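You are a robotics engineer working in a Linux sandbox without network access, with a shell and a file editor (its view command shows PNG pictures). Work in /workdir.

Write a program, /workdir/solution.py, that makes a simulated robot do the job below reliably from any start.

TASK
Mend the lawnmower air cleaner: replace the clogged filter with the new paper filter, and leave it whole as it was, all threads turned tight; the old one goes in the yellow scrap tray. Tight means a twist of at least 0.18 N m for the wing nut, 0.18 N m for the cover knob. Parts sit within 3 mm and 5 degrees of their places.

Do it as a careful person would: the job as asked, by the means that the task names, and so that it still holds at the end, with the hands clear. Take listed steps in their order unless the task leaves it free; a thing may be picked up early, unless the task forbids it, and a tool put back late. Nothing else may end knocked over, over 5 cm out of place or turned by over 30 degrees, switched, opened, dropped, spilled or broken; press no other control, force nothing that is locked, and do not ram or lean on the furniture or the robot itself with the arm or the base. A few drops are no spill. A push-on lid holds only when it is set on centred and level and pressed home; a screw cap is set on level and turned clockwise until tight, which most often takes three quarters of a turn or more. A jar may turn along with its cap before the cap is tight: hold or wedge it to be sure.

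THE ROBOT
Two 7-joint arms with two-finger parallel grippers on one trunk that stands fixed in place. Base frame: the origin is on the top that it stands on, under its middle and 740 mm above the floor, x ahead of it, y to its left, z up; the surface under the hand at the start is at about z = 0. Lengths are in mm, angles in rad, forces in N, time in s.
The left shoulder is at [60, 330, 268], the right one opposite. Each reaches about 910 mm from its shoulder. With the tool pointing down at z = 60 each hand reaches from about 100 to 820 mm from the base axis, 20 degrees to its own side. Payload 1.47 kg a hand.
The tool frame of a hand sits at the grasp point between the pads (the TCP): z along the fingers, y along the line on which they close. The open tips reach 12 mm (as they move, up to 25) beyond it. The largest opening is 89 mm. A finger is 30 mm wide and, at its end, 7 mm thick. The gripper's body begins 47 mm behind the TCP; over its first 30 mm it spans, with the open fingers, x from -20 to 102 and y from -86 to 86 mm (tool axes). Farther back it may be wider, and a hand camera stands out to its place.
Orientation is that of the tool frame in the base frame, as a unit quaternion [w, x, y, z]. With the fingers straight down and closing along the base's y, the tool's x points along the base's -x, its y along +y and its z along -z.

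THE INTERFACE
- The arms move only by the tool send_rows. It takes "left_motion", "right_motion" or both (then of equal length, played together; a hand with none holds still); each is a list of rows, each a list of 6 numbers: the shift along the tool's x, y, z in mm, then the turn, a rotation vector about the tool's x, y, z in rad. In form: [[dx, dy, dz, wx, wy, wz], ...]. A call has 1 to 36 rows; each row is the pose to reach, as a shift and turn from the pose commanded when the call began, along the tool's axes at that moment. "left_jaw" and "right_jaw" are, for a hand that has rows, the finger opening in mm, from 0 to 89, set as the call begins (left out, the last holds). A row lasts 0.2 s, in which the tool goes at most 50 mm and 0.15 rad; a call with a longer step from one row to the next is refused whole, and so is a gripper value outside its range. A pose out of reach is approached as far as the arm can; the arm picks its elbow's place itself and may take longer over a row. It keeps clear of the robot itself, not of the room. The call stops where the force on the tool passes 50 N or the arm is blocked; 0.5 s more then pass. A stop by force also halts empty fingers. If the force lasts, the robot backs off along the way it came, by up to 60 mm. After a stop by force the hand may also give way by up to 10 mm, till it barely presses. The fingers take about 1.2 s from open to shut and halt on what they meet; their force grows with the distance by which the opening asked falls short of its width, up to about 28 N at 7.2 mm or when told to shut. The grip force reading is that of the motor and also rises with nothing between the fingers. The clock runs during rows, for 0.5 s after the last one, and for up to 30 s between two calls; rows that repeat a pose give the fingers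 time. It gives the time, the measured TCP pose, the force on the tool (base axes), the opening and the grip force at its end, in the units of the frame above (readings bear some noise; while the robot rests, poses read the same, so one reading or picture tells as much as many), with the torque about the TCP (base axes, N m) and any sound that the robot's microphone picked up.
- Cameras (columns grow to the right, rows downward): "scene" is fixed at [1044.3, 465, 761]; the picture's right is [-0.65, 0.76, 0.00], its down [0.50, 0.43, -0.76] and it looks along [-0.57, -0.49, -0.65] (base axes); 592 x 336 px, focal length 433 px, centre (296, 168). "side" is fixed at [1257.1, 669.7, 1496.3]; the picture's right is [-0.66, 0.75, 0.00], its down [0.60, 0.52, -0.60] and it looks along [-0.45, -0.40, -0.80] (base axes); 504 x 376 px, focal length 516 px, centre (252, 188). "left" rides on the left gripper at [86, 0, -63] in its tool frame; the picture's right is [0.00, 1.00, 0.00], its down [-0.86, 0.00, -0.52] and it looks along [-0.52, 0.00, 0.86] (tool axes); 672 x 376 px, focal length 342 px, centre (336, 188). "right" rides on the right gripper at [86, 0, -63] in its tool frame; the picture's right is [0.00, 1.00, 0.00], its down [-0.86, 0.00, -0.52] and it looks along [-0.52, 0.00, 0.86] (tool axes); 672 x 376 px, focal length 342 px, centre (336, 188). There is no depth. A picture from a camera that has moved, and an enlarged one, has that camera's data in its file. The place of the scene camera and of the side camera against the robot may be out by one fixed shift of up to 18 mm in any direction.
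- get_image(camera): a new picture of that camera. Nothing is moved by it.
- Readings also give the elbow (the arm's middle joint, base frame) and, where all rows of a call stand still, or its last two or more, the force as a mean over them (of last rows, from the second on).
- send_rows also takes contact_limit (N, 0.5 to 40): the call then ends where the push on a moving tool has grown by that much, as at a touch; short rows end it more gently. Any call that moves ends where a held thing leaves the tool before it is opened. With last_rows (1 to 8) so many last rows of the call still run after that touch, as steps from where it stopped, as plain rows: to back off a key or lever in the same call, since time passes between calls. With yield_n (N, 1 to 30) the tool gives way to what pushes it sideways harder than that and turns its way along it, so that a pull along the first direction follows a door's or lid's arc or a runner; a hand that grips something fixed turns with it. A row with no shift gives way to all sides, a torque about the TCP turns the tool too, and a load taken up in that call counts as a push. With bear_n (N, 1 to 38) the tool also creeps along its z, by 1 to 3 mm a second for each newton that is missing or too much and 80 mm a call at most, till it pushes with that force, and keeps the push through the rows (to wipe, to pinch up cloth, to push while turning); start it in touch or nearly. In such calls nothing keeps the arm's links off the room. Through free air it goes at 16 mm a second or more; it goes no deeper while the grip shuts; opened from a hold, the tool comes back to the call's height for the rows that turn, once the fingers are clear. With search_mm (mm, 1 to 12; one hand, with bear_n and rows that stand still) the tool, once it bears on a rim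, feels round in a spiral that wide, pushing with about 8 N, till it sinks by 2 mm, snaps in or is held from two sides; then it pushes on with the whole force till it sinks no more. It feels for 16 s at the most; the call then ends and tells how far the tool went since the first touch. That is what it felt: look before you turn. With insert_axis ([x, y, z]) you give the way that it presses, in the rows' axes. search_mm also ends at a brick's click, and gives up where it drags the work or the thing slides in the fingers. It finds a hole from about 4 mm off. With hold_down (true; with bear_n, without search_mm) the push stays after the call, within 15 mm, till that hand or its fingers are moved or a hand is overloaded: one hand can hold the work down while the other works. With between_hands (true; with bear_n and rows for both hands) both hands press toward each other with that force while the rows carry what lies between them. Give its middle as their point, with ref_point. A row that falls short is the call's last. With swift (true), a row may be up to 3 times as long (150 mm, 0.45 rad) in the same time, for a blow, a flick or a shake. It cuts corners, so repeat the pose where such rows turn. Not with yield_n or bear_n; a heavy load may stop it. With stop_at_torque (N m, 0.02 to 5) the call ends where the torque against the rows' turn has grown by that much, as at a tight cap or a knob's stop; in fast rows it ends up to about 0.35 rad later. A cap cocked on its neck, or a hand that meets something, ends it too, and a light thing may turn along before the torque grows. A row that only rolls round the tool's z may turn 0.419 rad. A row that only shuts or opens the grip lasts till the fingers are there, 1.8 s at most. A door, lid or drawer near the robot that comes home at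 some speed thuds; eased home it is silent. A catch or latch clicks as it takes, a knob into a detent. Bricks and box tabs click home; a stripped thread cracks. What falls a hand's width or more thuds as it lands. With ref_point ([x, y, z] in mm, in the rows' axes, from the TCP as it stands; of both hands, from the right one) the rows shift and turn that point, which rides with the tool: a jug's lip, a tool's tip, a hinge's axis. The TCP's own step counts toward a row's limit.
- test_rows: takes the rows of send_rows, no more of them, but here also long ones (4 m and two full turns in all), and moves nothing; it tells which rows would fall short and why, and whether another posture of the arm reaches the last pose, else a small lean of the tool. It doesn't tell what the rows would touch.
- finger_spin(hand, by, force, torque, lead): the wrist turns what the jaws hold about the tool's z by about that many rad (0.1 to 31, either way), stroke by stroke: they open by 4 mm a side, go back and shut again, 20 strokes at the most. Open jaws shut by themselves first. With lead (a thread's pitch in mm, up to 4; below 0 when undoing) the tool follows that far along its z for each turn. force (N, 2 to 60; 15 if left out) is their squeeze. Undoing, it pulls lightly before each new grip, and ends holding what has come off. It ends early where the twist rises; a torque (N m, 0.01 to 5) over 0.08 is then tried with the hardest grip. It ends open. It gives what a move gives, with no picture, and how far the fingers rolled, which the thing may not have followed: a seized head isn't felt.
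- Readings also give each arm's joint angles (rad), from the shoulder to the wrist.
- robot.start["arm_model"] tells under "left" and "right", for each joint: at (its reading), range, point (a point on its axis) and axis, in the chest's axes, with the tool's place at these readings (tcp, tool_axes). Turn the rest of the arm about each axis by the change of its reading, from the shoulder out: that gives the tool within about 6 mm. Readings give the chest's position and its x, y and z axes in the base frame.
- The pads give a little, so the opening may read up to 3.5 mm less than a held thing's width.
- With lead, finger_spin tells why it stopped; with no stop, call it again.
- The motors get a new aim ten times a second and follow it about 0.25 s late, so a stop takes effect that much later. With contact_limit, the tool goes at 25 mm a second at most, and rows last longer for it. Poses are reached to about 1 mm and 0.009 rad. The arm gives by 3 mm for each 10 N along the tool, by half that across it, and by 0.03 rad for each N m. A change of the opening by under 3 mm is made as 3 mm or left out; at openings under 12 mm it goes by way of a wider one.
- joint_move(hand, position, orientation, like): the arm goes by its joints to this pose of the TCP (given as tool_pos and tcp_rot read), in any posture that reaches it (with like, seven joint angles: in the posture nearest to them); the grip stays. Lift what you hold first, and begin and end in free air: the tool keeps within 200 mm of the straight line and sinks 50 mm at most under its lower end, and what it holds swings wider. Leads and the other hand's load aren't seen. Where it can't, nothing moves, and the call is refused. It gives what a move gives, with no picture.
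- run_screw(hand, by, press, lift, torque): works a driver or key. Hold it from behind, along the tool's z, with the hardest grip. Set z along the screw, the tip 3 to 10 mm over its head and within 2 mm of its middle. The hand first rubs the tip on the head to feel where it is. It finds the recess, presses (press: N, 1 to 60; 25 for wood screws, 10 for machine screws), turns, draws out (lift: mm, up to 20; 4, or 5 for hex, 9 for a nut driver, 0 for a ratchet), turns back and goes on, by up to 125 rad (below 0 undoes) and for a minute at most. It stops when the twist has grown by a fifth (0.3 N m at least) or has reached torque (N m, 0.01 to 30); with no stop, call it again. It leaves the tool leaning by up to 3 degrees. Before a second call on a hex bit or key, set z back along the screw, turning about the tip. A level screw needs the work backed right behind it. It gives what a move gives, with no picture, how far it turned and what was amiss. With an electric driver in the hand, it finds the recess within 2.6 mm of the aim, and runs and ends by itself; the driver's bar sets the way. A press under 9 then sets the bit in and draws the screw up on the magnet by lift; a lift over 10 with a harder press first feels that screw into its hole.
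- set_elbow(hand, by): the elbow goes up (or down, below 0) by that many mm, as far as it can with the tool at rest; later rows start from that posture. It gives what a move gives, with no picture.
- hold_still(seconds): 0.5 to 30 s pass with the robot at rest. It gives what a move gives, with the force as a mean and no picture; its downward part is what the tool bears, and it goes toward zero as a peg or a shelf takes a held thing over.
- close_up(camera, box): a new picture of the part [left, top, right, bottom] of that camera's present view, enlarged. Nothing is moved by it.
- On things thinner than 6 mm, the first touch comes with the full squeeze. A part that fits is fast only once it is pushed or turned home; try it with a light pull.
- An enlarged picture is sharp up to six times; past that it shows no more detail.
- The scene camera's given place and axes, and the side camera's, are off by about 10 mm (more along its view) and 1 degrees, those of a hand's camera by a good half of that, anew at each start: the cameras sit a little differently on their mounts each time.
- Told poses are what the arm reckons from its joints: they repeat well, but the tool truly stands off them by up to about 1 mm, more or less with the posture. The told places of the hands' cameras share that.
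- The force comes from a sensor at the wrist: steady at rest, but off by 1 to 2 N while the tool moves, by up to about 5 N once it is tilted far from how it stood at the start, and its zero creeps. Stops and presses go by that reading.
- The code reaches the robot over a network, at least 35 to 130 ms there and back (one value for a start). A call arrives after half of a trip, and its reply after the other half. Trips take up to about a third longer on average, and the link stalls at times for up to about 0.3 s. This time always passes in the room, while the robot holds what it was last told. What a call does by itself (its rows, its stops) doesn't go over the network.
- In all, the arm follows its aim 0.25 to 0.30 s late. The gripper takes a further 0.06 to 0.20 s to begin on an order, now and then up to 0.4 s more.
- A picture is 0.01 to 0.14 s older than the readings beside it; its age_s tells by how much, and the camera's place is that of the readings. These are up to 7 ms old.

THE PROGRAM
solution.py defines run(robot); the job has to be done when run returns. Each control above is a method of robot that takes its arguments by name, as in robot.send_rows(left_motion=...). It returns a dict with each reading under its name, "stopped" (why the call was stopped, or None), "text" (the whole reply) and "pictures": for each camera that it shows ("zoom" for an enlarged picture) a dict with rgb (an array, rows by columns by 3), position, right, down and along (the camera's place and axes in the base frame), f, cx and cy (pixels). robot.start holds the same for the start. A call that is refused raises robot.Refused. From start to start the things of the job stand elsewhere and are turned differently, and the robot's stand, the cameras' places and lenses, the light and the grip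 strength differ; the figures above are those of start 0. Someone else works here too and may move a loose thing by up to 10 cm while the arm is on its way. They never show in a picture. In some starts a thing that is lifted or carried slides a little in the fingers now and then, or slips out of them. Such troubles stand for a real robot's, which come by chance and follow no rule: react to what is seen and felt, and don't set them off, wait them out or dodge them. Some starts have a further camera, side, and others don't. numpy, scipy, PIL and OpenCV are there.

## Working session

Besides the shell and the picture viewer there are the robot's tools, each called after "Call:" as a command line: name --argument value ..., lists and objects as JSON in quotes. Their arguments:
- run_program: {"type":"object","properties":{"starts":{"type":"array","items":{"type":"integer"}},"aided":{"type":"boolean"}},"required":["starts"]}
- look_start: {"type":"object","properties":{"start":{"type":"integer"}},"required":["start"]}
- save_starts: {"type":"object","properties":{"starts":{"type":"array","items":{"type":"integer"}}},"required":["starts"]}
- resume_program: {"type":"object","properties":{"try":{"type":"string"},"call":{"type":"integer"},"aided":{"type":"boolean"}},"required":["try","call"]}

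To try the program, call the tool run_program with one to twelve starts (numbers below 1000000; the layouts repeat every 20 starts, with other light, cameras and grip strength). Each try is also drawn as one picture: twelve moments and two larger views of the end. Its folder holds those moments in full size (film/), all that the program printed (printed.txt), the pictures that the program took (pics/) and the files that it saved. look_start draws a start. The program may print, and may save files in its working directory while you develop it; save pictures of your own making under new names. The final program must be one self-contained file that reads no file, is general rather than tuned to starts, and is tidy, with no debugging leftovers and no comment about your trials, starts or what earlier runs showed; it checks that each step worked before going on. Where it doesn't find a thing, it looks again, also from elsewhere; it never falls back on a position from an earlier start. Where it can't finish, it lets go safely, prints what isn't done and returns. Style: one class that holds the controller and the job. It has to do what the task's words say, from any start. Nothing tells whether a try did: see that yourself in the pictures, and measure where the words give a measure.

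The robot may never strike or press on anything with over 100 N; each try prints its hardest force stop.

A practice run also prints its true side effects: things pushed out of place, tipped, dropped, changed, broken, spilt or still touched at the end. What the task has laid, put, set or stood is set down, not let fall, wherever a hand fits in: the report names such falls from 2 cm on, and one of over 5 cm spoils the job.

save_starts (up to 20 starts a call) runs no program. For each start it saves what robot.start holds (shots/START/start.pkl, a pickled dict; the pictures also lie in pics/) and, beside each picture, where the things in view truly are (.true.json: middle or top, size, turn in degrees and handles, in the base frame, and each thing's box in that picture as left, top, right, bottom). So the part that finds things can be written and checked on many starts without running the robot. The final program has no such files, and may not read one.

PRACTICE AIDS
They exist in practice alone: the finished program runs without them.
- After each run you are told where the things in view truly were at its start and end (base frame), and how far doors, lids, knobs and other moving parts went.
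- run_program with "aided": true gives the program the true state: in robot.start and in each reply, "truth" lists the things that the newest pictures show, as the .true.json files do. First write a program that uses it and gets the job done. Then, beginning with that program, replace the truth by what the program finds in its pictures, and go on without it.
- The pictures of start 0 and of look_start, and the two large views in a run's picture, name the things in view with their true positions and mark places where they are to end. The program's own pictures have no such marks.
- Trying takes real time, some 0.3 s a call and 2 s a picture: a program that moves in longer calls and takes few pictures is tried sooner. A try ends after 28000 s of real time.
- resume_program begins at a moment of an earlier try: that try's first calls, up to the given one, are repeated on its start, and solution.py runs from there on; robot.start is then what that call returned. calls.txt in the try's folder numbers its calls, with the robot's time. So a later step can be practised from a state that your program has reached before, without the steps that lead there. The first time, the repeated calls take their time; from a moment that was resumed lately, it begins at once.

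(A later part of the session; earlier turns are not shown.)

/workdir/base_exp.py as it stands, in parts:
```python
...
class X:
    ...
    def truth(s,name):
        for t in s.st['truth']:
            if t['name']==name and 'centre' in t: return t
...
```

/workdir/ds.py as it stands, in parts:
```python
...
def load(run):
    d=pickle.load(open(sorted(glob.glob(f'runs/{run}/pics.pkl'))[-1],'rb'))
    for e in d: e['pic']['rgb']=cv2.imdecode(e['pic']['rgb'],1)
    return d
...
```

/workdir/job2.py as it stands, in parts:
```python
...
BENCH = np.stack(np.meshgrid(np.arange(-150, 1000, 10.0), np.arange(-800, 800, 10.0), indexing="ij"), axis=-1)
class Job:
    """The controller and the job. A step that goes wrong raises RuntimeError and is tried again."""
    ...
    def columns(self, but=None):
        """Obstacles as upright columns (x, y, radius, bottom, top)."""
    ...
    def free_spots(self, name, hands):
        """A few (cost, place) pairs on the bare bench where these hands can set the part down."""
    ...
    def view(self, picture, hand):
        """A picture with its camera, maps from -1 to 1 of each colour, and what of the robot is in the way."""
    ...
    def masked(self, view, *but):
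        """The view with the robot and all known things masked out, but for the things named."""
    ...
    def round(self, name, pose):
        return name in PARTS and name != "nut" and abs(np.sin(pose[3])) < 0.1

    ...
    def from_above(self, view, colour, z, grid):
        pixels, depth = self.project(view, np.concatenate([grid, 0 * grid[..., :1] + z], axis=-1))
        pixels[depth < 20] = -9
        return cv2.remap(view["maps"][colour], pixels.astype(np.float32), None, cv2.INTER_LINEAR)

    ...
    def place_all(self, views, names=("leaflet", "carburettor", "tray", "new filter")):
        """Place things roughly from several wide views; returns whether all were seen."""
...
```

```bash
cd /workdir && cat > dbg2.py <<'EOF'


import pickle, traceback, time
NAMES={'knob':'cover knob','cover':'air filter cover','nut':'wing nut','old filter':'clogged filter','new filter':'paper filter','carburettor':'mower carburettor','tray':'yellow scrap tray','leaflet':'leaflet'}
SKIP=('play','order','run','<module>','_run_module_as_main','_run_code','attempt','f','wrapped')
class Spy:
    def __init__(s,robot):
        s.r=robot; s.start=robot.start; s.Refused=robot.Refused; s.truth={}; s.n=0; s.f=open('trace.txt','w'); s.job=None; s.pics=[]; s.last={}; s.t=0
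        s.take(robot.start)
        for k,p in robot.start['pictures'].items(): s.keep('start '+k,p,robot.start)
    def keep(s,tag,p,state):
        q=dict(p); q['rgb']=cv2.imencode('.png',p['rgb'])[1]; j=s.job
        s.pics.append(dict(tag=tag,n=s.n,pic=q,truth=dict(s.truth),now=list(s.now),held=j and j.held,hand=j and j.hand,state={k:v for k,v in state.items() if k not in ('pictures','truth','text')},
             job=j and {k:pickle.loads(pickle.dumps(getattr(j,k))) for k in ('mount','main','hand','stack','places','fallen','held','grip','aim')}))
    def take(s,r):
        s.now={}
        for t in r.get('truth') or []:
            for k,v in NAMES.items():
                if t['name']==v and ('centre' in t or k not in s.now):
                    s.now[k]=s.truth[k]=t
    def __getattr__(s,name):
        def f(**k):
            j=s.job; h=j.hand
            fr=[x.name for x in traceback.extract_stack()[:-1] if x.name not in SKIP][-4:]
            try: r=getattr(s.r,name)(**k)
            except s.Refused as e:
                print('REFUSED',name,'/'.join(fr),e,file=s.f,flush=True); raise
            s.n+=1; s.t=r.get('time',s.t); s.take(r)
            if name in ('get_image','close_up'):
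                for c,p in r['pictures'].items(): s.keep('/'.join(fr),p,{**j.state,**r})
            if h+'_tool_pos' in r:
                p=np.array(r[h+'_tool_pos']); w,x,y,z=r[h+'_tcp_rot']; R=Rotation.from_quat([x,y,z,w]).as_matrix()
                inh=''
                if j.held in s.now:
                    t=s.now[j.held]; inh=f" in-hand {np.round(R.T@(np.array(t['centre'])-p),0)} tilt {t['tilt']} yaw {t['yaw']}"
                    q=R.T@(np.array(t['centre'])-p); old=s.last.get('inhand')
                    if old and old[0]==j.held and name=='send_rows' and j.held not in j.stack and abs(q-old[1]).max()>2.2: print('   SLID',j.held,np.round(old[1]),np.round(q),'w',r[h+'_gripper_width'],'call',s.n,r['time'],'/'.join(fr))
                    s.last['inhand']=(j.held,q)
                elif not j.held: s.last['inhand']=None
                print(s.n,r.get('time'),name,h[0],'/'.join(fr),p,'lean',round(float(np.arccos(np.clip(-R[2,2],-1,1))),2),'q7',r[h+'_joint angles'][6],'elb',np.round(r[h+'_elbow']),'F',r[h+'_wrist_force'],'Tz',r[h+'_ft_torque'][2],'w',r[h+'_gripper_width'],j.held,inh,(r['stopped'] or '')[:150],[l for l in r['text'].split('\n') if not l.startswith(('time','left_','right_','chest','left j','right j','stopped'))] or '',file=s.f,flush=True)
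            else: print(s.n,name,'/'.join(fr),r.get('text','')[:200],file=s.f,flush=True)
            for k_,t in s.now.items():
                c=np.array(t.get('centre',t.get('top')))
                if k_ in s.last and k_!=j.held and np.linalg.norm((c-s.last[k_])[:2])>4 and k_!=getattr(s,'was',None): print('   MOVED',k_,s.last[k_],'->',c,t.get('tilt'),'call',s.n,'/'.join(fr)); print('   MOVED',k_,s.last[k_],c,file=s.f)
                s.last[k_]=c
            s.was=j.held
            return r
        return f
class Watched(Job):
    def note(s,what,x):
        if isinstance(x,list):
            t=s.robot.truth.get({'calibration':'carburettor','nut on stud':'nut'}.get(what,what))
            c=np.array(t.get('centre',t.get('top')))[:2] if t else np.zeros(2)
            x=' | '.join(f"{a:.2f} {b:.2f} d{np.round(p[:2]-c,1)} h{np.degrees(p[2]):.0f}/{t and t['yaw']} tip{p[3]:.1f} z{p[4]:.0f}" for a,b,p in x)
        print('   NOTE',what,x,file=s.robot.f,flush=True)
    def attempt(s,step,*a):
        print('STEP',step.__name__,a,file=s.robot.f,flush=True)
        def wrapped(*b):
            try: return step(*b)
            except (RuntimeError,s.robot.Refused) as e:
                print('  at call',s.robot.n,'/'.join(x.name for x in traceback.extract_tb(e.__traceback__) if x.name not in SKIP),end=' '); print('TROUBLE',e,file=s.robot.f,flush=True); raise
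        return Job.attempt(s,wrapped,*a)
    def recover(s):
        try: return Job.recover(s)
        except (RuntimeError,s.robot.Refused) as e:
            print('  at call',s.robot.n,'/'.join(x.name for x in traceback.extract_tb(e.__traceback__) if x.name not in SKIP),end=' '); print('TROUBLE',e,file=s.robot.f,flush=True); raise
def run(robot):
    spy=Spy(robot); job=Watched(spy); spy.job=job; t0=time.process_time()
    try: job.run()
    except Exception as e:
        print('CRASH',spy.n,repr(e)[:200],[(x.name,x.lineno) for x in traceback.extract_tb(e.__traceback__)])
    print('main',job.main,'calls',spy.n,'sim',spy.t,'cpu',round(time.process_time()-t0))
    pickle.dump(spy.pics,open('pics.pkl','wb'))
EOF
cat > o_sur.py <<'EOF'
import sys,time,pickle,numpy as np,cv2,ds
import job2 as J
from job2 import *
NAMES={'knob':'cover knob','cover':'air filter cover','nut':'wing nut','old filter':'clogged filter','new filter':'paper filter','carburettor':'mower carburettor','tray':'yellow scrap tray','leaflet':'leaflet'}
class Fake:
    Refused=KeyError
    def __init__(s,start): s.start=start
def mk(n):
    st=pickle.load(open(f'shots/{n%20}/start.pkl','rb')); return Job(Fake(st))
def viewof(j,e,hand=None):
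    hand=hand or e['hand']; j.state.update(e['state']); return j.view(e['pic'],hand)
if __name__=='__main__':
  ims=[]
  for run in sys.argv[1:]:
    d=ds.load(run); j=mk(int(run.split('start')[1])); t0=time.time()
    views=[]
    for e in d:
        if e['tag'] in('start left','start right'): views.append(viewof(j,e,e['tag'][6:]))
        elif e['tag']=='picture' and e['n']<5: views.append(viewof(j,e))
    tr=d[8]['truth']
    def note(name,res):
        t=tr.get({'carburettor':'carb'}.get(name,name))
        if t and res: print('  ',name,round(res[0][0],2),np.round(res[0][2][:2]-np.array(t.get('centre',t.get('top')))[:2]),round(np.degrees(res[0][2][2])),t['yaw'])
    j.note=note
    print(run,len(views),j.place_all(views),round(time.time()-t0,1))
    j.wood=sum(j.from_above(j.masked(v),'wood',0,BENCH) for v in views)
    im=np.clip(128+j.wood*60,0,255).astype('u1'); im=cv2.resize(cv2.cvtColor(im,cv2.COLOR_GRAY2BGR),None,fx=4,fy=4,interpolation=0)
    px=lambda p:(int((p[1]+805)*.4),int((p[0]+155)*.4))
    for c in j.columns(): cv2.circle(im,px(c),int(c[2]*.4),(255,0,0),1)
    for c,sp in j.free_spots('cover',['right']): cv2.circle(im,px(sp),15,(0,200,0),2)
    ims.append(im[::-1,::-1].copy())
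  cv2.imwrite('v.png',np.vstack([np.hstack(ims[i:i+2]) for i in range(0,len(ims),2)])[...,::-1])
EOF
python3 o_sur.py 017_start9 017_start0 017_start13 017_start14
```

```text
   leaflet 1.42 [ 4. -1.] 269 -92.0
   carburettor 1.19 [1. 3.] 79 -100.0
   tray 1.66 [ 1. -3.] 88 -90.0
   new filter 1.17 [ 3. -2.] 0 120.0
017_start9 4 True 3.6
   leaflet 0.85 [-1.  4.] 182 -178.0
   carburettor 1.87 [-5.  4.] 175 177.0
   tray 1.3 [4. 5.] 1 180.0
   new filter 1.1 [-2. -4.] 0 -1.0
017_start0 4 True 3.7
   leaflet 1.69 [-1. -2.] 272 -89.0
   carburettor 1.07 [-3. -0.] 90 -90.0
   tray 1.12 [ 2. -1.] 88 -90.0
   new filter 0.48 [-2. -3.] 0 30.0
017_start13 4 True 3.5
   leaflet 1.66 [ 5. -0.] 271 -89.0
   carburettor 1.14 [ 2. -1.] 80 -101.0
   tray 1.41 [10.  1.] 89 -90.0
   new filter 0.64 [4. 1.] 0 -51.0
017_start14 4 True 4.0
```

View /workdir/v.png

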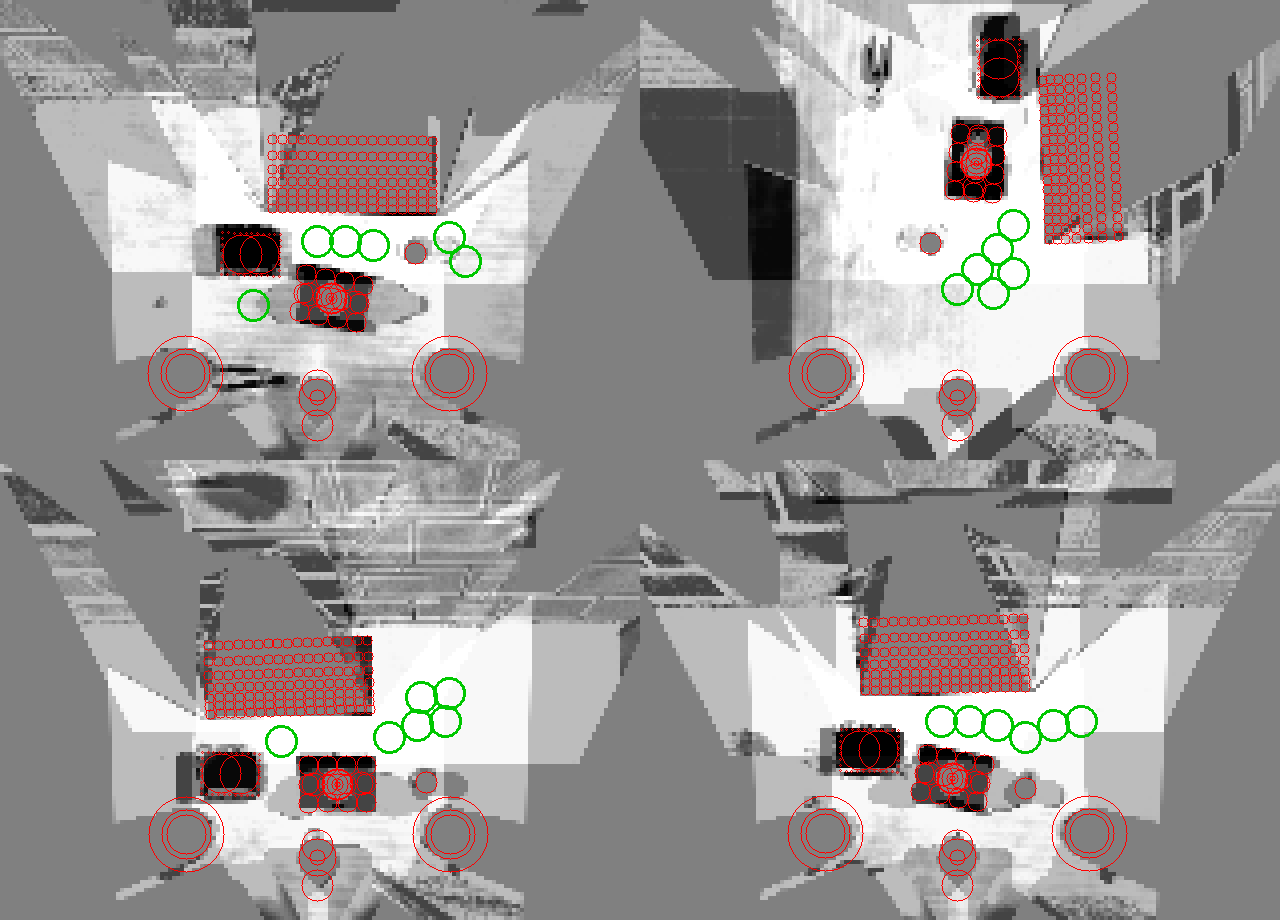

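```bash
cd /workdir && cat job2.py dbg2.py > solution.py
```

```text
(no output)
```

Call:
run_program --starts '[9,0]' --aided true

```text
start 9: the program ran to its end; ended at 629 s after 270 calls; force stops 0; side effects: none; picture: runs/022_start9/film.png
truly, at the start (base frame, mm): mower carburettor middle [248.0, -37.0, 84.0], turned -100.0 degrees; paper filter middle [359.0, -242.0, 26.0], turned 120.0 degrees; air filter cover middle [248.0, -37.0, 113.0], turned -100.0 degrees; cover knob middle [248.0, -37.0, 163.0], turned -100.0 degrees; yellow scrap tray top [358.0, 170.0, 4.0], turned -90.0 degrees; leaflet middle [555.0, -86.0, 133.0], turned -92.0 degrees; yellow scrap tray middle [358.0, 170.0, 18.0], turned -90.0 degrees
truly, at the end (base frame, mm): mower carburettor middle [248.0, -37.0, 84.0], turned -100.0 degrees; paper filter middle [248.0, -36.0, 104.0], turned 87.0 degrees; air filter cover middle [248.0, -37.0, 113.0], turned -94.0 degrees; cover knob middle [248.0, -37.0, 164.0], turned 99.0 degrees; clogged filter middle [363.0, 171.0, 30.0], turned -16.0 degrees; yellow scrap tray top [358.0, 170.0, 4.0], turned -90.0 degrees
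The new filter is fitted, both threads are tight and the old filter is in the tray.
main left calls 270 sim 629.1 cpu 17

start 0: the program ran to its end; ended at 654 s after 315 calls; force stops 0; side effects: none; picture: runs/022_start0/film.png
truly, at the start (base frame, mm): mower carburettor middle [591.0, -50.0, 84.0], turned 177.0 degrees; paper filter middle [389.0, 72.0, 26.0], turned -1.0 degrees; air filter cover middle [591.0, -50.0, 113.0], turned 177.0 degrees; cover knob middle [591.0, -50.0, 163.0], turned 177.0 degrees; yellow scrap tray top [820.0, -108.0, 4.0], turned 180.0 degrees; leaflet middle [600.0, -311.0, 133.0], turned -178.0 degrees
truly, at the end (base frame, mm): mower carburettor middle [591.0, -50.0, 84.0], turned 177.0 degrees; paper filter middle [592.0, -50.0, 104.0], turned -18.0 degrees; air filter cover middle [592.0, -50.0, 113.0], turned 176.0 degrees; cover knob middle [591.0, -50.0, 164.0], turned 10.0 degrees; clogged filter middle [820.0, -108.0, 30.0], turned -165.0 degrees; yellow scrap tray top [820.0, -108.0, 4.0], turned 180.0 degrees; leaflet middle [600.0, -311.0, 133.0], turned -178.0 degrees
The new filter is fitted, both threads are tight and the old filter is in the tray.
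main right calls 315 sim 654.4 cpu 16
```

View /workdir/runs/022_start9/film.png

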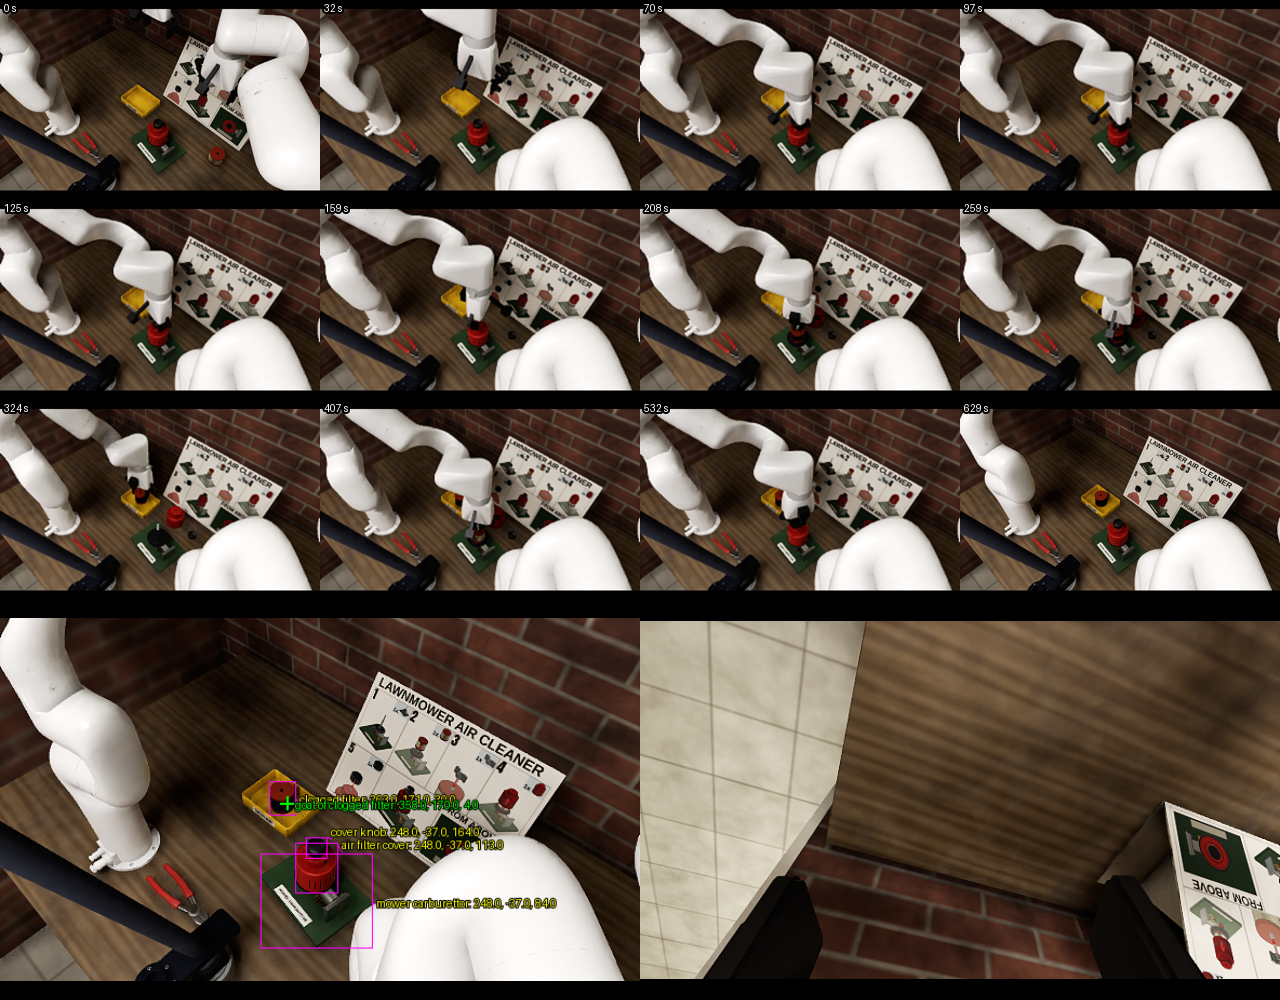

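```bash
cd /workdir && grep -h -E "NOTE|STEP|TROUBLE|REFUSED" runs/022_start9/trace.txt | cut -c1-230; echo; grep -h -E "NOTE|STEP|TROUBLE|REFUSED" runs/022_start0/trace.txt | cut -c1-230; grep -c set_elbow runs/022_start0/trace.txt
```

```text
STEP survey ()
   NOTE leaflet 1.43 0.00 d[ 3.7 -0.8] h269/-92.0 tip0.0 z0
   NOTE carburettor 1.19 0.00 d[0.8 2.4] h80/-100.0 tip0.0 z0
   NOTE tray 1.66 0.00 d[ 0.9 -1.8] h88/-90.0 tip0.0 z0
   NOTE new filter 1.17 0.00 d[ 3.8 -1.5] h0/120.0 tip0.0 z0
   NOTE calibration 0.00 0.26 d[0.1 0.4] h80/-100.0 tip0.0 z0 | 0.00 0.28 d[0.  0.5] h81/-100.0 tip0.0 z0 | 0.00 0.33 d[0.  0.4] h81/-100.0 tip0.0 z0 | 0.00 0.34 d[0.1 0.4] h80/-100.0 tip0.0 z0
   NOTE leaflet 1.56 0.00 d[0.1 1. ] h268/-92.0 tip0.0 z0
   NOTE tray 2.25 0.00 d[1.5 0.6] h90/-90.0 tip0.0 z0
   NOTE new filter 1.80 0.00 d[ 0.2 -0.1] h0/120.0 tip0.0 z0
STEP remove ('knob',)
   NOTE carburettor 0.62 0.29 d[0.3 0.3] h81/-100.0 tip0.0 z0 | 0.62 0.29 d[0.3 0.3] h81/-100.0 tip0.0 z0
   NOTE knob 0.52 0.34 d[-0.1  0.3] h-15/121.0 tip0.0 z0 | 0.52 0.34 d[-0.   0.2] h-15/121.0 tip0.0 z0
STEP remove ('cover',)
   NOTE carburettor 0.68 0.27 d[0.3 0.3] h81/-100.0 tip0.0 z0 | 0.68 0.27 d[0.3 0.4] h81/-100.0 tip0.0 z0
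   NOTE cover 0.57 0.37 d[ 0.1 -0.1] h-105/-46.0 tip0.0 z0 | 0.57 0.37 d[ 0.1 -0.1] h-105/-46.0 tip0.0 z0
STEP remove ('nut',)
   NOTE carburettor 0.49 0.28 d[0.1 0.1] h81/-100.0 tip0.0 z0 | 0.49 0.28 d[0.1 0.1] h81/-100.0 tip0.0 z0
   NOTE nut on stud 0.00 0.27 d[-0.1  0.2] h-0/-100.0 tip0.0 z130
   NOTE nut 0.36 0.33 d[-1.1  0.6] h101/11.0 tip0.0 z0 | 0.35 0.33 d[-0.7  0.7] h-78/11.0 tip0.0 z0
STEP scrap ('old filter',)
   NOTE carburettor 0.53 0.29 d[0.1 0.4] h81/-100.0 tip0.0 z0 | 0.53 0.29 d[0.1 0.5] h81/-100.0 tip0.0 z0
   NOTE tray 0.62 0.39 d[3.8 0.5] h90/-90.0 tip0.0 z0 | 0.62 0.39 d[3.8 0.5] h90/-90.0 tip0.0 z0
   NOTE old filter 0.49 0.37 d[-0.7  0.4] h-75/-16.0 tip0.0 z4 | 0.49 0.37 d[-0.7  0.3] h-75/-16.0 tip0.0 z4
STEP fit ('new filter',)
   NOTE new filter 0.66 0.31 d[-0.4  0.4] h-0/120.0 tip0.0 z0 | 0.66 0.31 d[-0.4  0.4] h-0/120.0 tip0.0 z0
   NOTE carburettor 0.29 0.26 d[ 0.2 -0. ] h81/-100.0 tip0.0 z0 | 0.29 0.26 d[-0.1 -0. ] h82/-100.0 tip0.0 z0
   NOTE rests [-1.80228601e-02 -6.68136787e-03 -3.33845225e-05]
   NOTE carburettor 0.58 0.27 d[-0.1 -0.1] h81/-100.0 tip0.0 z0 | 0.58 0.27 d[-0.1  0.3] h81/-100.0 tip0.0 z0
   NOTE seat 0.00 0.30 d[248.  -36.9] h0/None tip0.0 z78
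STEP fit ('nut',)
   NOTE nut 0.38 0.35 d[-1.   0.7] h-80/11.0 tip0.0 z0 | 0.38 0.35 d[-1.2  0.7] h-80/11.0 tip0.0 z0
   NOTE carburettor 0.55 0.25 d[-0.3  0.4] h80/-100.0 tip0.0 z0 | 0.55 0.25 d[-0.3  0.5] h80/-100.0 tip0.0 z0
   NOTE rests [0.01947977 0.01138834 0.00566626]
   NOTE tight 0.4
   NOTE carburettor 0.55 0.27 d[0.7 0.9] h81/-100.0 tip0.0 z0 | 0.55 0.27 d[0.7 0.9] h81/-100.0 tip0.0 z0
   NOTE seat 0.00 0.25 d[248.6 -36.5] h147/None tip0.0 z130
STEP fit ('cover',)
   NOTE cover 0.53 0.38 d[-0.1 -0.2] h-105/-46.0 tip0.0 z0 | 0.53 0.38 d[-0.1 -0.2] h-105/-46.0 tip0.0 z0
   NOTE carburettor 0.48 0.27 d[0.2 0.7] h81/-100.0 tip0.0 z0 | 0.16 0.12 d[ 4.7 31.5] h81/-100.0 tip0.0 z0
   NOTE rests [-0.00899743 -0.00438966  0.00089784]
   NOTE carburettor 0.68 0.27 d[-0.1  0. ] h81/-100.0 tip0.0 z0 | 0.68 0.27 d[-0.1  0. ] h81/-100.0 tip0.0 z0
   NOTE seat 0.00 0.28 d[247.9 -37. ] h0/None tip0.0 z72
STEP fit ('knob',)
   NOTE knob 0.53 0.30 d[0.4 0.7] h-15/121.0 tip0.0 z0 | 0.53 0.30 d[0.4 0.7] h-15/121.0 tip0.0 z0
   NOTE carburettor 0.64 0.25 d[-0.2  0.2] h81/-100.0 tip0.0 z0 | 0.64 0.24 d[-0.2  0.3] h80/-100.0 tip0.0 z0
   NOTE rests [0.80347759 0.59371991 0.19968574]
   NOTE tight 0.42
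   NOTE carburettor 0.57 0.24 d[0.3 0.5] h81/-100.0 tip0.0 z0 | 0.57 0.25 d[0.3 0.5] h81/-100.0 tip0.0 z0
   NOTE seat 0.00 0.31 d[248.4 -36.5] h-0/None tip0.0 z154

STEP survey ()
   NOTE leaflet 0.82 0.00 d[-1.4  4.6] h183/-178.0 tip0.0 z0
   NOTE carburettor 1.82 0.00 d[-4.2  4.3] h-5/177.0 tip0.0 z0
   NOTE tray 1.31 0.00 d[3.8 4.9] h1/180.0 tip0.0 z0
   NOTE new filter 1.11 0.00 d[-2.2 -4.3] h0/-1.0 tip0.0 z0
   NOTE calibration 0.00 0.37 d[-0.4 -0.6] h-3/177.0 tip0.0 z0 | 0.00 0.33 d[-0.5 -0.6] h-4/177.0 tip0.0 z0 | 0.00 0.30 d[-0.5 -0.6] h-2/177.0 tip0.0 z0 | 0.00 0.28 d[-0.4 -0.4] h-3/177.0 tip0.0 z0
   NOTE leaflet 0.85 0.00 d[-3.1  0.3] h182/-178.0 tip0.0 z0
   NOTE tray 1.75 0.00 d[-1.2 -0.6] h180/180.0 tip0.0 z0
   NOTE new filter 2.10 0.00 d[-0.6 -0.8] h0/-1.0 tip0.0 z0
STEP remove ('knob',)
   NOTE carburettor 0.60 0.30 d[-0.5 -0.3] h-3/177.0 tip0.0 z0 | 0.60 0.30 d[-0.5 -0.3] h-3/177.0 tip0.0 z0
   NOTE knob 0.44 0.44 d[-1.3 -0.8] h0/-40.0 tip0.0 z0 | 0.44 0.45 d[-1.3 -0.8] h0/-40.0 tip0.0 z0
STEP remove ('cover',)
   NOTE carburettor 0.67 0.29 d[-0.5 -0.7] h-3/177.0 tip0.0 z0 | 0.67 0.29 d[-0.5 -0.7] h-3/177.0 tip0.0 z0
   NOTE cover 0.84 0.23 d[-0.7 -0.5] h-15/-136.0 tip0.0 z0 | 0.84 0.23 d[-0.6 -0.5] h-15/-136.0 tip0.0 z0
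STEP remove ('nut',)
   NOTE carburettor 0.52 0.28 d[-0.2 -0.6] h-3/177.0 tip0.0 z0 | 0.52 0.28 d[-0.2 -0.6] h-3/177.0 tip0.0 z0
   NOTE nut on stud 0.00 0.32 d[-0.4 -0.7] h87/177.0 tip0.0 z130
   NOTE nut 0.41 0.40 d[-1.1 -0.8] h222/-49.0 tip0.0 z0 | 0.25 0.37 d[-1.1 -0.8] h49/-49.0 tip0.0 z0
STEP scrap ('old filter',)
   NOTE carburettor 0.55 0.31 d[-0.5 -0.3] h-3/177.0 tip0.0 z0 | 0.55 0.31 d[-0.5 -0.4] h-3/177.0 tip0.0 z0
   NOTE tray 0.41 0.44 d[-0.9 -0.8] h180/180.0 tip0.0 z0 | 0.41 0.44 d[-0.9 -0.8] h180/180.0 tip0.0 z0
   NOTE old filter 0.57 0.44 d[-0.4 -1.2] h-45/-165.0 tip0.0 z4 | 0.57 0.44 d[-0.4 -1.2] h-45/-165.0 tip0.0 z4
STEP fit ('new filter',)
   NOTE new filter 0.75 0.40 d[ 0.  -0.8] h-0/-1.0 tip0.0 z0 | 0.75 0.41 d[ 0.  -0.8] h-0/-1.0 tip0.0 z0
   NOTE carburettor 0.39 0.23 d[-0.2 -0.8] h-2/177.0 tip0.0 z0 | 0.39 0.23 d[-0.1 -0.7] h-2/177.0 tip0.0 z0
   NOTE rests [ 0.0011093  -0.01676382  0.09944604]
   NOTE carburettor 0.61 0.29 d[ 0.  -0.5] h-3/177.0 tip0.0 z0 | 0.58 0.27 d[ 0.  -0.5] h-1/177.0 tip0.0 z0
   NOTE seat 0.00 0.32 d[591.2 -50.4] h-0/None tip0.0 z78
STEP fit ('nut',)
   NOTE nut 0.46 0.33 d[-1.  -0.9] h221/-49.0 tip0.0 z0 | 0.46 0.34 d[-0.9 -0.9] h221/-49.0 tip0.0 z0
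   NOTE carburettor 0.60 0.31 d[-0.3 -0.4] h-3/177.0 tip0.0 z0 | 0.60 0.31 d[-0.3 -0.4] h-3/177.0 tip0.0 z0
   NOTE rests [ 0.01329773 -0.00080524  0.00229607]
   NOTE tight 0.39
   NOTE carburettor 0.59 0.28 d[ 0.2 -1.5] h-3/177.0 tip0.0 z0 | 0.59 0.28 d[ 0.2 -1.5] h-3/177.0 tip0.0 z0
   NOTE seat 0.00 0.37 d[590.8 -51. ] h44/None tip0.0 z130
STEP fit ('cover',)
   NOTE cover 0.86 0.25 d[-0.6 -0.3] h-15/-136.0 tip0.0 z0 | 0.86 0.24 d[-0.6 -0.3] h-15/-136.0 tip0.0 z0
   NOTE carburettor 0.50 0.30 d[ 0.5 -0.5] h-4/177.0 tip0.0 z0 | 0.50 0.30 d[ 0.5 -0.5] h-4/177.0 tip0.0 z0
   NOTE rests [-0.01131052  0.00450251  0.10249594]
   NOTE carburettor 0.67 0.27 d[ 0.5 -0.6] h-3/177.0 tip0.0 z0 | 0.67 0.26 d[ 0.5 -0.6] h-3/177.0 tip0.0 z0
   NOTE seat 0.00 0.27 d[591.5 -50.5] h-0/None tip0.0 z72
STEP fit ('knob',)
   NOTE knob 0.46 0.43 d[-1.4 -0.2] h0/-40.0 tip0.0 z0 | 0.46 0.43 d[-1.4 -0.2] h0/-40.0 tip0.0 z0
   NOTE carburettor 0.66 0.26 d[-0.3 -0.4] h-3/177.0 tip0.0 z0 | 0.66 0.26 d[-0.2 -0.4] h-3/177.0 tip0.0 z0
   NOTE rests [-0.00208283  0.12082307  0.10147501]
   NOTE tight 0.44
   NOTE carburettor 0.57 0.27 d[-0.3 -0.6] h-3/177.0 tip0.0 z0 | 0.57 0.27 d[-0.3 -0.6] h-3/177.0 tip0.0 z0
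   NOTE seat 0.00 0.30 d[590.6 -50.5] h0/None tip0.0 z154
12
```

Call:
run_program --starts '[101,102,103,104,105,106,107,108,110,111,112,113]' --aided true

```text
start 101: the program ran to its end; ended at 634 s after 281 calls; force stops 0; side effects: none; picture: runs/023_start101/film.png
truly, at the start (base frame, mm): mower carburettor middle [357.0, 60.0, 84.0], turned -88.0 degrees; paper filter middle [386.0, -177.0, 26.0], turned -145.0 degrees; air filter cover middle [357.0, 60.0, 113.0], turned -88.0 degrees; cover knob middle [357.0, 60.0, 163.0], turned -88.0 degrees; yellow scrap tray top [458.0, 270.0, 4.0], turned -90.0 degrees; yellow scrap tray middle [458.0, 270.0, 18.0], turned -90.0 degrees; leaflet middle [698.0, 137.0, 133.0], turned -87.0 degrees
truly, at the end (base frame, mm): mower carburettor middle [357.0, 61.0, 84.0], turned -88.0 degrees; paper filter middle [357.0, 61.0, 104.0], turned -8.0 degrees; air filter cover middle [357.0, 61.0, 113.0], turned -88.0 degrees; cover knob middle [357.0, 61.0, 164.0], turned 105.0 degrees; clogged filter middle [464.0, 270.0, 30.0], turned -60.0 degrees; yellow scrap tray top [458.0, 270.0, 4.0], turned -90.0 degrees
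   MOVED new filter [ 386. -177.   26.] -> [ 309. -147.   26.] 0 call 135 fetch/pick/hop/travel
The new filter is fitted, both threads are tight and the old filter is in the tray.
main left calls 281 sim 634.1 cpu 16

start 102: the program ran to its end; ended at 76 s after 39 calls; force stops 0; side effects: none; picture: runs/023_start102/film.png
truly, at the start (base frame, mm): mower carburettor middle [151.0, 113.0, 84.0], turned -151.0 degrees; paper filter middle [235.0, -147.0, 26.0], turned 63.0 degrees; air filter cover middle [151.0, 113.0, 113.0], turned -151.0 degrees; cover knob middle [151.0, 113.0, 163.0], turned -151.0 degrees; yellow scrap tray top [301.0, -21.0, 4.0], turned -38.0 degrees; leaflet middle [537.0, -75.0, 133.0], turned -137.0 degrees; yellow scrap tray middle [301.0, -21.0, 18.0], turned -38.0 degrees; pliers middle [211.0, 355.0, 8.0], turned -137.0 degrees
truly, at the end (base frame, mm): mower carburettor middle [151.0, 113.0, 84.0], turned -151.0 degrees; paper filter middle [235.0, -147.0, 26.0], turned 63.0 degrees; air filter cover middle [151.0, 113.0, 113.0], turned -151.0 degrees; cover knob middle [151.0, 113.0, 164.0], turned -19.0 degrees; yellow scrap tray top [301.0, -21.0, 4.0], turned -38.0 degrees; yellow scrap tray middle [301.0, -21.0, 18.0], turned -38.0 degrees; pliers middle [211.0, 355.0, 8.0], turned -137.0 degrees; leaflet middle [537.0, -75.0, 133.0], turned -137.0 degrees
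  at call 28 remove/fetch/unscrew Trouble: a pose was out of reach.
  at call 30 recover/recover/slide Trouble: a pose was out of reach.
  at call 32 recover/recover/slide Trouble: a pose was out of reach.
  at call 34 recover/recover/slide Trouble: a pose was out of reach.
  at call 36 recover/recover/slide Trouble: a pose was out of reach.
  at call 38 recover/recover/slide Trouble: a pose was out of reach.
Not done: take off the knob, take off the cover, take off the nut, put the old filter in the tray, fit the new filter, fit the nut, fit the cover, fit the knob.
The hand could not be put away: a pose was out of reach.
main right calls 39 sim 75.6 cpu 7

start 103: the program ran to its end; ended at 1183 s after 526 calls; force stops 0; side effects: ac nut is still touched; picture: runs/023_start103/film.png
truly, at the start (base frame, mm): mower carburettor middle [427.0, 38.0, 84.0], turned -110.0 degrees; paper filter middle [487.0, -269.0, 26.0], turned -158.0 degrees; air filter cover middle [427.0, 38.0, 113.0], turned -110.0 degrees; cover knob middle [427.0, 38.0, 163.0], turned -110.0 degrees; yellow scrap tray top [458.0, 270.0, 4.0], turned -90.0 degrees; yellow scrap tray middle [458.0, 270.0, 18.0], turned -90.0 degrees; pliers middle [148.0, 250.0, 8.0], turned -92.0 degrees; leaflet middle [686.0, 178.0, 133.0], turned -95.0 degrees
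truly, at the end (base frame, mm): mower carburettor middle [428.0, 38.0, 84.0], turned -110.0 degrees; paper filter middle [427.0, 38.0, 104.0], turned 42.0 degrees; air filter cover middle [231.0, 11.0, 41.0], turned -89.0 degrees; wing nut middle [428.0, 38.0, 144.0], turned -45.0 degrees; cover knob middle [291.0, 111.0, 10.0], turned 106.0 degrees; clogged filter middle [458.0, 270.0, 30.0], turned -141.0 degrees; yellow scrap tray top [458.0, 270.0, 4.0], turned -90.0 degrees; yellow scrap tray middle [458.0, 270.0, 18.0], turned -90.0 degrees; leaflet middle [686.0, 178.0, 133.0], turned -95.0 degrees; pliers middle [148.0, 250.0, 8.0], turned -92.0 degrees
   SLID new filter [ 1. -1. 26.] [-81.  36. 220.] w 16.8 call 141 337.1 put_on_stud/view_carburettor/hop/travel
  at call 141 fit/put_on_stud/view_carburettor/hop/travel Trouble: the new filter slipped out of the fingers.
  at call 226 fit Trouble: the nut is not seen on its seat.
  at call 347 fit Trouble: the nut is not seen on its seat.
  at call 455 fit Trouble: the nut is not seen on its seat.
  at call 520 fit/screw Trouble: the nut did not catch its thread.
  at call 522 recover/recover/lift Trouble: the nut is stuck.
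  at call 524 recover/recover/lift Trouble: the nut is stuck.
Not done: fit the nut, fit the cover, fit the knob.
  at call 526 recover/recover/lift The hand could not be put away: the nut is stuck.
main right calls 526 sim 1182.7 cpu 24

start 104: the program ran to its end; ended at 637 s after 269 calls; force stops 0; side effects: none; picture: runs/023_start104/film.png
truly, at the start (base frame, mm): mower carburettor middle [213.0, -43.0, 84.0], turned -92.0 degrees; paper filter middle [316.0, -229.0, 26.0], turned -40.0 degrees; air filter cover middle [213.0, -43.0, 113.0], turned -92.0 degrees; cover knob middle [213.0, -43.0, 163.0], turned -92.0 degrees; yellow scrap tray top [358.0, 170.0, 4.0], turned -90.0 degrees; leaflet middle [560.0, 113.0, 133.0], turned -93.0 degrees; yellow scrap tray middle [358.0, 170.0, 18.0], turned -90.0 degrees
truly, at the end (base frame, mm): mower carburettor middle [214.0, -43.0, 84.0], turned -92.0 degrees; paper filter middle [214.0, -43.0, 104.0], turned 9.0 degrees; air filter cover middle [213.0, -44.0, 113.0], turned -100.0 degrees; cover knob middle [214.0, -43.0, 164.0], turned 105.0 degrees; clogged filter middle [363.0, 171.0, 30.0], turned -46.0 degrees; yellow scrap tray top [358.0, 170.0, 4.0], turned -90.0 degrees
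The new filter is fitted, both threads are tight and the old filter is in the tray.
main left calls 269 sim 636.6 cpu 15

start 105: the program ran to its end; ended at 757 s after 390 calls; force stops 0; side effects: none; picture: runs/023_start105/film.png
truly, at the start (base frame, mm): mower carburettor middle [605.0, -64.0, 84.0], turned -160.0 degrees; paper filter middle [408.0, 71.0, 26.0], turned 61.0 degrees; air filter cover middle [605.0, -64.0, 113.0], turned -160.0 degrees; cover knob middle [605.0, -64.0, 163.0], turned -160.0 degrees; yellow scrap tray top [820.0, -108.0, 4.0], turned 180.0 degrees
truly, at the end (base frame, mm): mower carburettor middle [605.0, -64.0, 84.0], turned -160.0 degrees; paper filter middle [605.0, -64.0, 104.0], turned 42.0 degrees; air filter cover middle [605.0, -64.0, 113.0], turned -154.0 degrees; cover knob middle [605.0, -64.0, 164.0], turned 37.0 degrees; clogged filter middle [820.0, -108.0, 30.0], turned -135.0 degrees; yellow scrap tray top [820.0, -108.0, 4.0], turned 180.0 degrees; leaflet middle [704.0, -318.0, 133.0], turned 170.0 degrees
  at call 222 fit/fetch/pick/hop/travel Trouble: a pose was out of reach.
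   MOVED nut [510.  50.   7.] -> [457.  43.   7.] 0 call 248 fit/fetch/pick/slide
  at call 249 fit/fetch/pick/shut Trouble: the grip missed the nut.
The new filter is fitted, both threads are tight and the old filter is in the tray.
main right calls 390 sim 757.4 cpu 18

start 106: the program ran to its end; ended at 1459 s after 636 calls; force stops 0; side effects: ac nut is still touched; picture: runs/023_start106/film.png
truly, at the start (base frame, mm): mower carburettor middle [612.0, 73.0, 84.0], turned 180.0 degrees; paper filter middle [444.0, 65.0, 26.0], turned -142.0 degrees; air filter cover middle [612.0, 73.0, 113.0], turned 180.0 degrees; cover knob middle [612.0, 73.0, 163.0], turned 180.0 degrees; yellow scrap tray top [820.0, -108.0, 4.0], turned 180.0 degrees
truly, at the end (base frame, mm): mower carburettor middle [612.0, 72.0, 84.0], turned 180.0 degrees; paper filter middle [612.0, 72.0, 104.0], turned -77.0 degrees; air filter cover middle [510.0, 240.0, 41.0], turned -164.0 degrees; wing nut middle [612.0, 72.0, 144.0], turned 84.0 degrees; cover knob middle [640.0, 230.0, 10.0], turned 44.0 degrees; clogged filter middle [819.0, -107.0, 30.0], turned -120.0 degrees; yellow scrap tray top [820.0, -108.0, 4.0], turned -180.0 degrees; pliers middle [800.0, 202.0, 8.0], turned 178.0 degrees; yellow scrap tray middle [820.0, -108.0, 18.0], turned -180.0 degrees; leaflet middle [560.0, -316.0, 133.0], turned -172.0 degrees
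   MOVED new filter [444.  65.  26.] -> [442. 140.  26.] 0 call 169 fetch/pick/hop/travel
  at call 240 fit Trouble: the nut is not seen on its seat.
  at call 350 fit Trouble: the nut is not seen on its seat.
  at call 457 fit Trouble: the nut is not seen on its seat.
  at call 565 fit Trouble: the nut is not seen on its seat.
  at call 632 fit/screw Trouble: the nut did not catch its thread.
  at call 634 recover/recover/lift Trouble: the nut is stuck.
Not done: fit the nut, fit the cover, fit the knob.
  at call 636 recover/recover/lift The hand could not be put away: the nut is stuck.
main left calls 636 sim 1459.1 cpu 33

start 107: the program ran to its end; ended at 721 s after 331 calls; force stops 0; side effects: none; picture: runs/023_start107/film.png
truly, at the start (base frame, mm): mower carburettor middle [332.0, -43.0, 84.0], turned -97.0 degrees; paper filter middle [400.0, -203.0, 26.0], turned -2.0 degrees; air filter cover middle [332.0, -43.0, 113.0], turned -97.0 degrees; cover knob middle [332.0, -43.0, 163.0], turned -97.0 degrees; yellow scrap tray top [458.0, 270.0, 4.0], turned -90.0 degrees; leaflet middle [634.0, 69.0, 133.0], turned -91.0 degrees
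truly, at the end (base frame, mm): mower carburettor middle [332.0, -43.0, 84.0], turned -97.0 degrees; air filter cover middle [333.0, -42.0, 113.0], turned -99.0 degrees; cover knob middle [332.0, -43.0, 164.0], turned 104.0 degrees; clogged filter middle [463.0, 269.0, 30.0], turned -30.0 degrees; yellow scrap tray top [458.0, 270.0, 4.0], turned -90.0 degrees
   SLID nut [ 0.  0. 19.] [ 1.  1. 16.] w 15.2 call 113 296.9 remove/set_down/hop/travel
   SLID old filter [-1. -0. 31.] [-1.  0. 95.] w 26.8 call 126 314.6 fetch/pick/lift/travel
  at call 126 scrap/fetch/pick/lift/travel Trouble: the old filter slipped out of the fingers.
   MOVED nut [180. -81.   7.] -> [230. -35.   7.] 0 call 178 fit/fetch/pick/slide
  at call 179 fit/fetch/pick/shut Trouble: the grip missed the nut.
   MOVED nut [230. -35.   7.] -> [232. -41.   7.] 1 call 192 fetch/pick/shut/jaws
  at call 192 fit/fetch/pick/shut Trouble: the grip missed the nut.
The new filter is fitted, both threads are tight and the old filter is in the tray.
main left calls 331 sim 720.5 cpu 23

start 108: the program ran to its end; ended at 512 s after 268 calls; force stops 0; side effects: none; picture: runs/023_start108/film.png
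truly, at the start (base frame, mm): mower carburettor middle [337.0, -6.0, 84.0], turned -144.0 degrees; paper filter middle [189.0, -177.0, 26.0], turned -164.0 degrees; air filter cover middle [337.0, -6.0, 113.0], turned -144.0 degrees; cover knob middle [337.0, -6.0, 163.0], turned -144.0 degrees; yellow scrap tray top [515.0, 150.0, 4.0], turned -135.0 degrees; yellow scrap tray middle [515.0, 150.0, 18.0], turned -135.0 degrees; leaflet middle [586.0, -74.0, 133.0], turned -138.0 degrees; pliers middle [282.0, 355.0, 8.0], turned -137.0 degrees
truly, at the end (base frame, mm): mower carburettor middle [337.0, -6.0, 84.0], turned -144.0 degrees; paper filter middle [189.0, -177.0, 26.0], turned -164.0 degrees; air filter cover middle [337.0, -4.0, 129.0], turned -143.0 degrees; cover knob middle [259.0, 131.0, 10.0], turned 54.0 degrees; yellow scrap tray top [515.0, 150.0, 4.0], turned -135.0 degrees
   SLID cover [-1. -1. 47.] [-35.  40. 155.] w 20.8 call 74 172.6 remove/set_down/hop/travel
  at call 74 remove/set_down/hop/travel Trouble: the cover slipped out of the fingers.
  at call 223 remove/fetch/pick/find Trouble: the cover is nowhere to be seen.
  at call 262 remove/fetch/pick/first_in_reach Trouble: no way of reaching in was found.
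  at call 263 remove/fetch/pick/first_in_reach Trouble: no way of reaching in was found.
  at call 264 remove/fetch/pick/first_in_reach Trouble: no way of reaching in was found.
  at call 265 remove/fetch/pick/first_in_reach Trouble: no way of reaching in was found.
Not done: take off the cover, take off the nut, put the old filter in the tray, fit the new filter, fit the nut, fit the cover, fit the knob.
main right calls 268 sim 512.2 cpu 39

start 110: the program ran to its end; ended at 654 s after 284 calls; force stops 0; side effects: none; picture: runs/023_start110/film.png
truly, at the start (base frame, mm): mower carburettor middle [182.0, -15.0, 84.0], turned -77.0 degrees; paper filter middle [349.0, -254.0, 26.0], turned -169.0 degrees; air filter cover middle [182.0, -15.0, 113.0], turned -77.0 degrees; cover knob middle [182.0, -15.0, 163.0], turned -77.0 degrees; yellow scrap tray top [358.0, 170.0, 4.0], turned -90.0 degrees; leaflet middle [563.0, 83.0, 133.0], turned -87.0 degrees; yellow scrap tray middle [358.0, 170.0, 18.0], turned -90.0 degrees
truly, at the end (base frame, mm): mower carburettor middle [182.0, -15.0, 84.0], turned -77.0 degrees; paper filter middle [183.0, -15.0, 104.0], turned -149.0 degrees; air filter cover middle [183.0, -15.0, 113.0], turned -71.0 degrees; cover knob middle [182.0, -15.0, 164.0], turned 103.0 degrees; clogged filter middle [362.0, 171.0, 30.0], turned -15.0 degrees; yellow scrap tray top [358.0, 170.0, 4.0], turned -90.0 degrees
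The new filter is fitted, both threads are tight and the old filter is in the tray.
main left calls 284 sim 654.2 cpu 15

start 111: the program ran to its end; ended at 359 s after 156 calls; force stops 0; side effects: ac filter is still touched; picture: runs/023_start111/film.png
truly, at the start (base frame, mm): mower carburettor middle [153.0, -97.0, 84.0], turned -104.0 degrees; paper filter middle [283.0, -300.0, 26.0], turned 61.0 degrees; air filter cover middle [153.0, -97.0, 113.0], turned -104.0 degrees; cover knob middle [153.0, -97.0, 163.0], turned -104.0 degrees; yellow scrap tray top [258.0, 220.0, 4.0], turned -90.0 degrees; leaflet middle [485.0, 45.0, 133.0], turned -97.0 degrees; yellow scrap tray middle [258.0, 220.0, 18.0], turned -90.0 degrees
truly, at the end (base frame, mm): mower carburettor middle [153.0, -97.0, 84.0], turned -104.0 degrees; paper filter middle [255.0, -269.0, 219.0], turned 60.0 degrees; air filter cover middle [299.0, 50.0, 41.0], turned -76.0 degrees; cover knob middle [290.0, -170.0, 10.0], turned 100.0 degrees; yellow scrap tray top [258.0, 220.0, 4.0], turned -90.0 degrees; leaflet middle [485.0, 45.0, 133.0], turned -97.0 degrees
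  at call 144 fit/put_on_stud/view_carburettor/hop/travel Trouble: a pose was out of reach.
  at call 146 recover/recover/set_down/hop/travel Trouble: a pose was out of reach.
  at call 148 recover/recover/set_down/hop/travel Trouble: a pose was out of reach.
  at call 150 recover/recover/set_down/hop/travel Trouble: a pose was out of reach.
  at call 152 recover/recover/set_down/hop/travel Trouble: a pose was out of reach.
  at call 154 recover/recover/set_down/hop/travel Trouble: a pose was out of reach.
Not done: fit the new filter, fit the nut, fit the cover, fit the knob.
  at call 156 recover/recover/set_down/hop/travel The hand could not be put away: a pose was out of reach.
main left calls 156 sim 359.3 cpu 12

start 112: the program ran to its end; ended at 882 s after 396 calls; force stops 1, the hardest at 61 N; side effects: none; picture: runs/023_start112/film.png
truly, at the start (base frame, mm): mower carburettor middle [228.0, 14.0, 84.0], turned -164.0 degrees; paper filter middle [248.0, -196.0, 26.0], turned -171.0 degrees; air filter cover middle [228.0, 14.0, 113.0], turned -164.0 degrees; cover knob middle [228.0, 14.0, 163.0], turned -164.0 degrees; yellow scrap tray top [515.0, 150.0, 4.0], turned -135.0 degrees; yellow scrap tray middle [515.0, 150.0, 18.0], turned -135.0 degrees; leaflet middle [627.0, -33.0, 133.0], turned -130.0 degrees
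truly, at the end (base frame, mm): mower carburettor middle [228.0, 14.0, 84.0], turned -164.0 degrees; paper filter middle [227.0, 15.0, 104.0], turned 174.0 degrees; air filter cover middle [228.0, 15.0, 113.0], turned -162.0 degrees; cover knob middle [228.0, 14.0, 164.0], turned 18.0 degrees; clogged filter middle [515.0, 150.0, 30.0], turned -100.0 degrees; yellow scrap tray top [515.0, 150.0, 4.0], turned -135.0 degrees
   SLID old filter [-0. -1. 32.] [ 0. -0. 98.] w 0.0 call 127 303.9 fetch/pick/lift/travel
  at call 127 scrap/fetch/pick/lift/travel Trouble: the old filter slipped out of the fingers.
  at call 228 fit Trouble: the nut is not seen on its seat.
The new filter is fitted, both threads are tight and the old filter is in the tray.
The hand could not be put away: stopped in row 20 (right hand): the force on the tool passed its limit at 61 N (the readings are from after the stop); the commanded pose is now the measured one.
main right calls 396 sim 881.7 cpu 19

start 113: the program ran to its end; ended at 677 s after 294 calls; force stops 0; side effects: none; picture: runs/023_start113/film.png
truly, at the start (base frame, mm): mower carburettor middle [188.0, -48.0, 84.0], turned -90.0 degrees; paper filter middle [191.0, -267.0, 26.0], turned 30.0 degrees; air filter cover middle [188.0, -48.0, 113.0], turned -90.0 degrees; cover knob middle [188.0, -48.0, 163.0], turned -90.0 degrees; yellow scrap tray top [208.0, 220.0, 4.0], turned -90.0 degrees; leaflet middle [453.0, 74.0, 133.0], turned -89.0 degrees
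truly, at the end (base frame, mm): mower carburettor middle [188.0, -47.0, 84.0], turned -90.0 degrees; paper filter middle [189.0, -47.0, 104.0], turned -40.0 degrees; air filter cover middle [189.0, -46.0, 113.0], turned -86.0 degrees; cover knob middle [188.0, -47.0, 164.0], turned 102.0 degrees; clogged filter middle [230.0, 208.0, 30.0], turned 0.0 degrees; yellow scrap tray top [208.0, 220.0, 4.0], turned -90.0 degrees
The new filter is fitted, both threads are tight and the old filter is in the tray.
main left calls 294 sim 677.2 cpu 16
```

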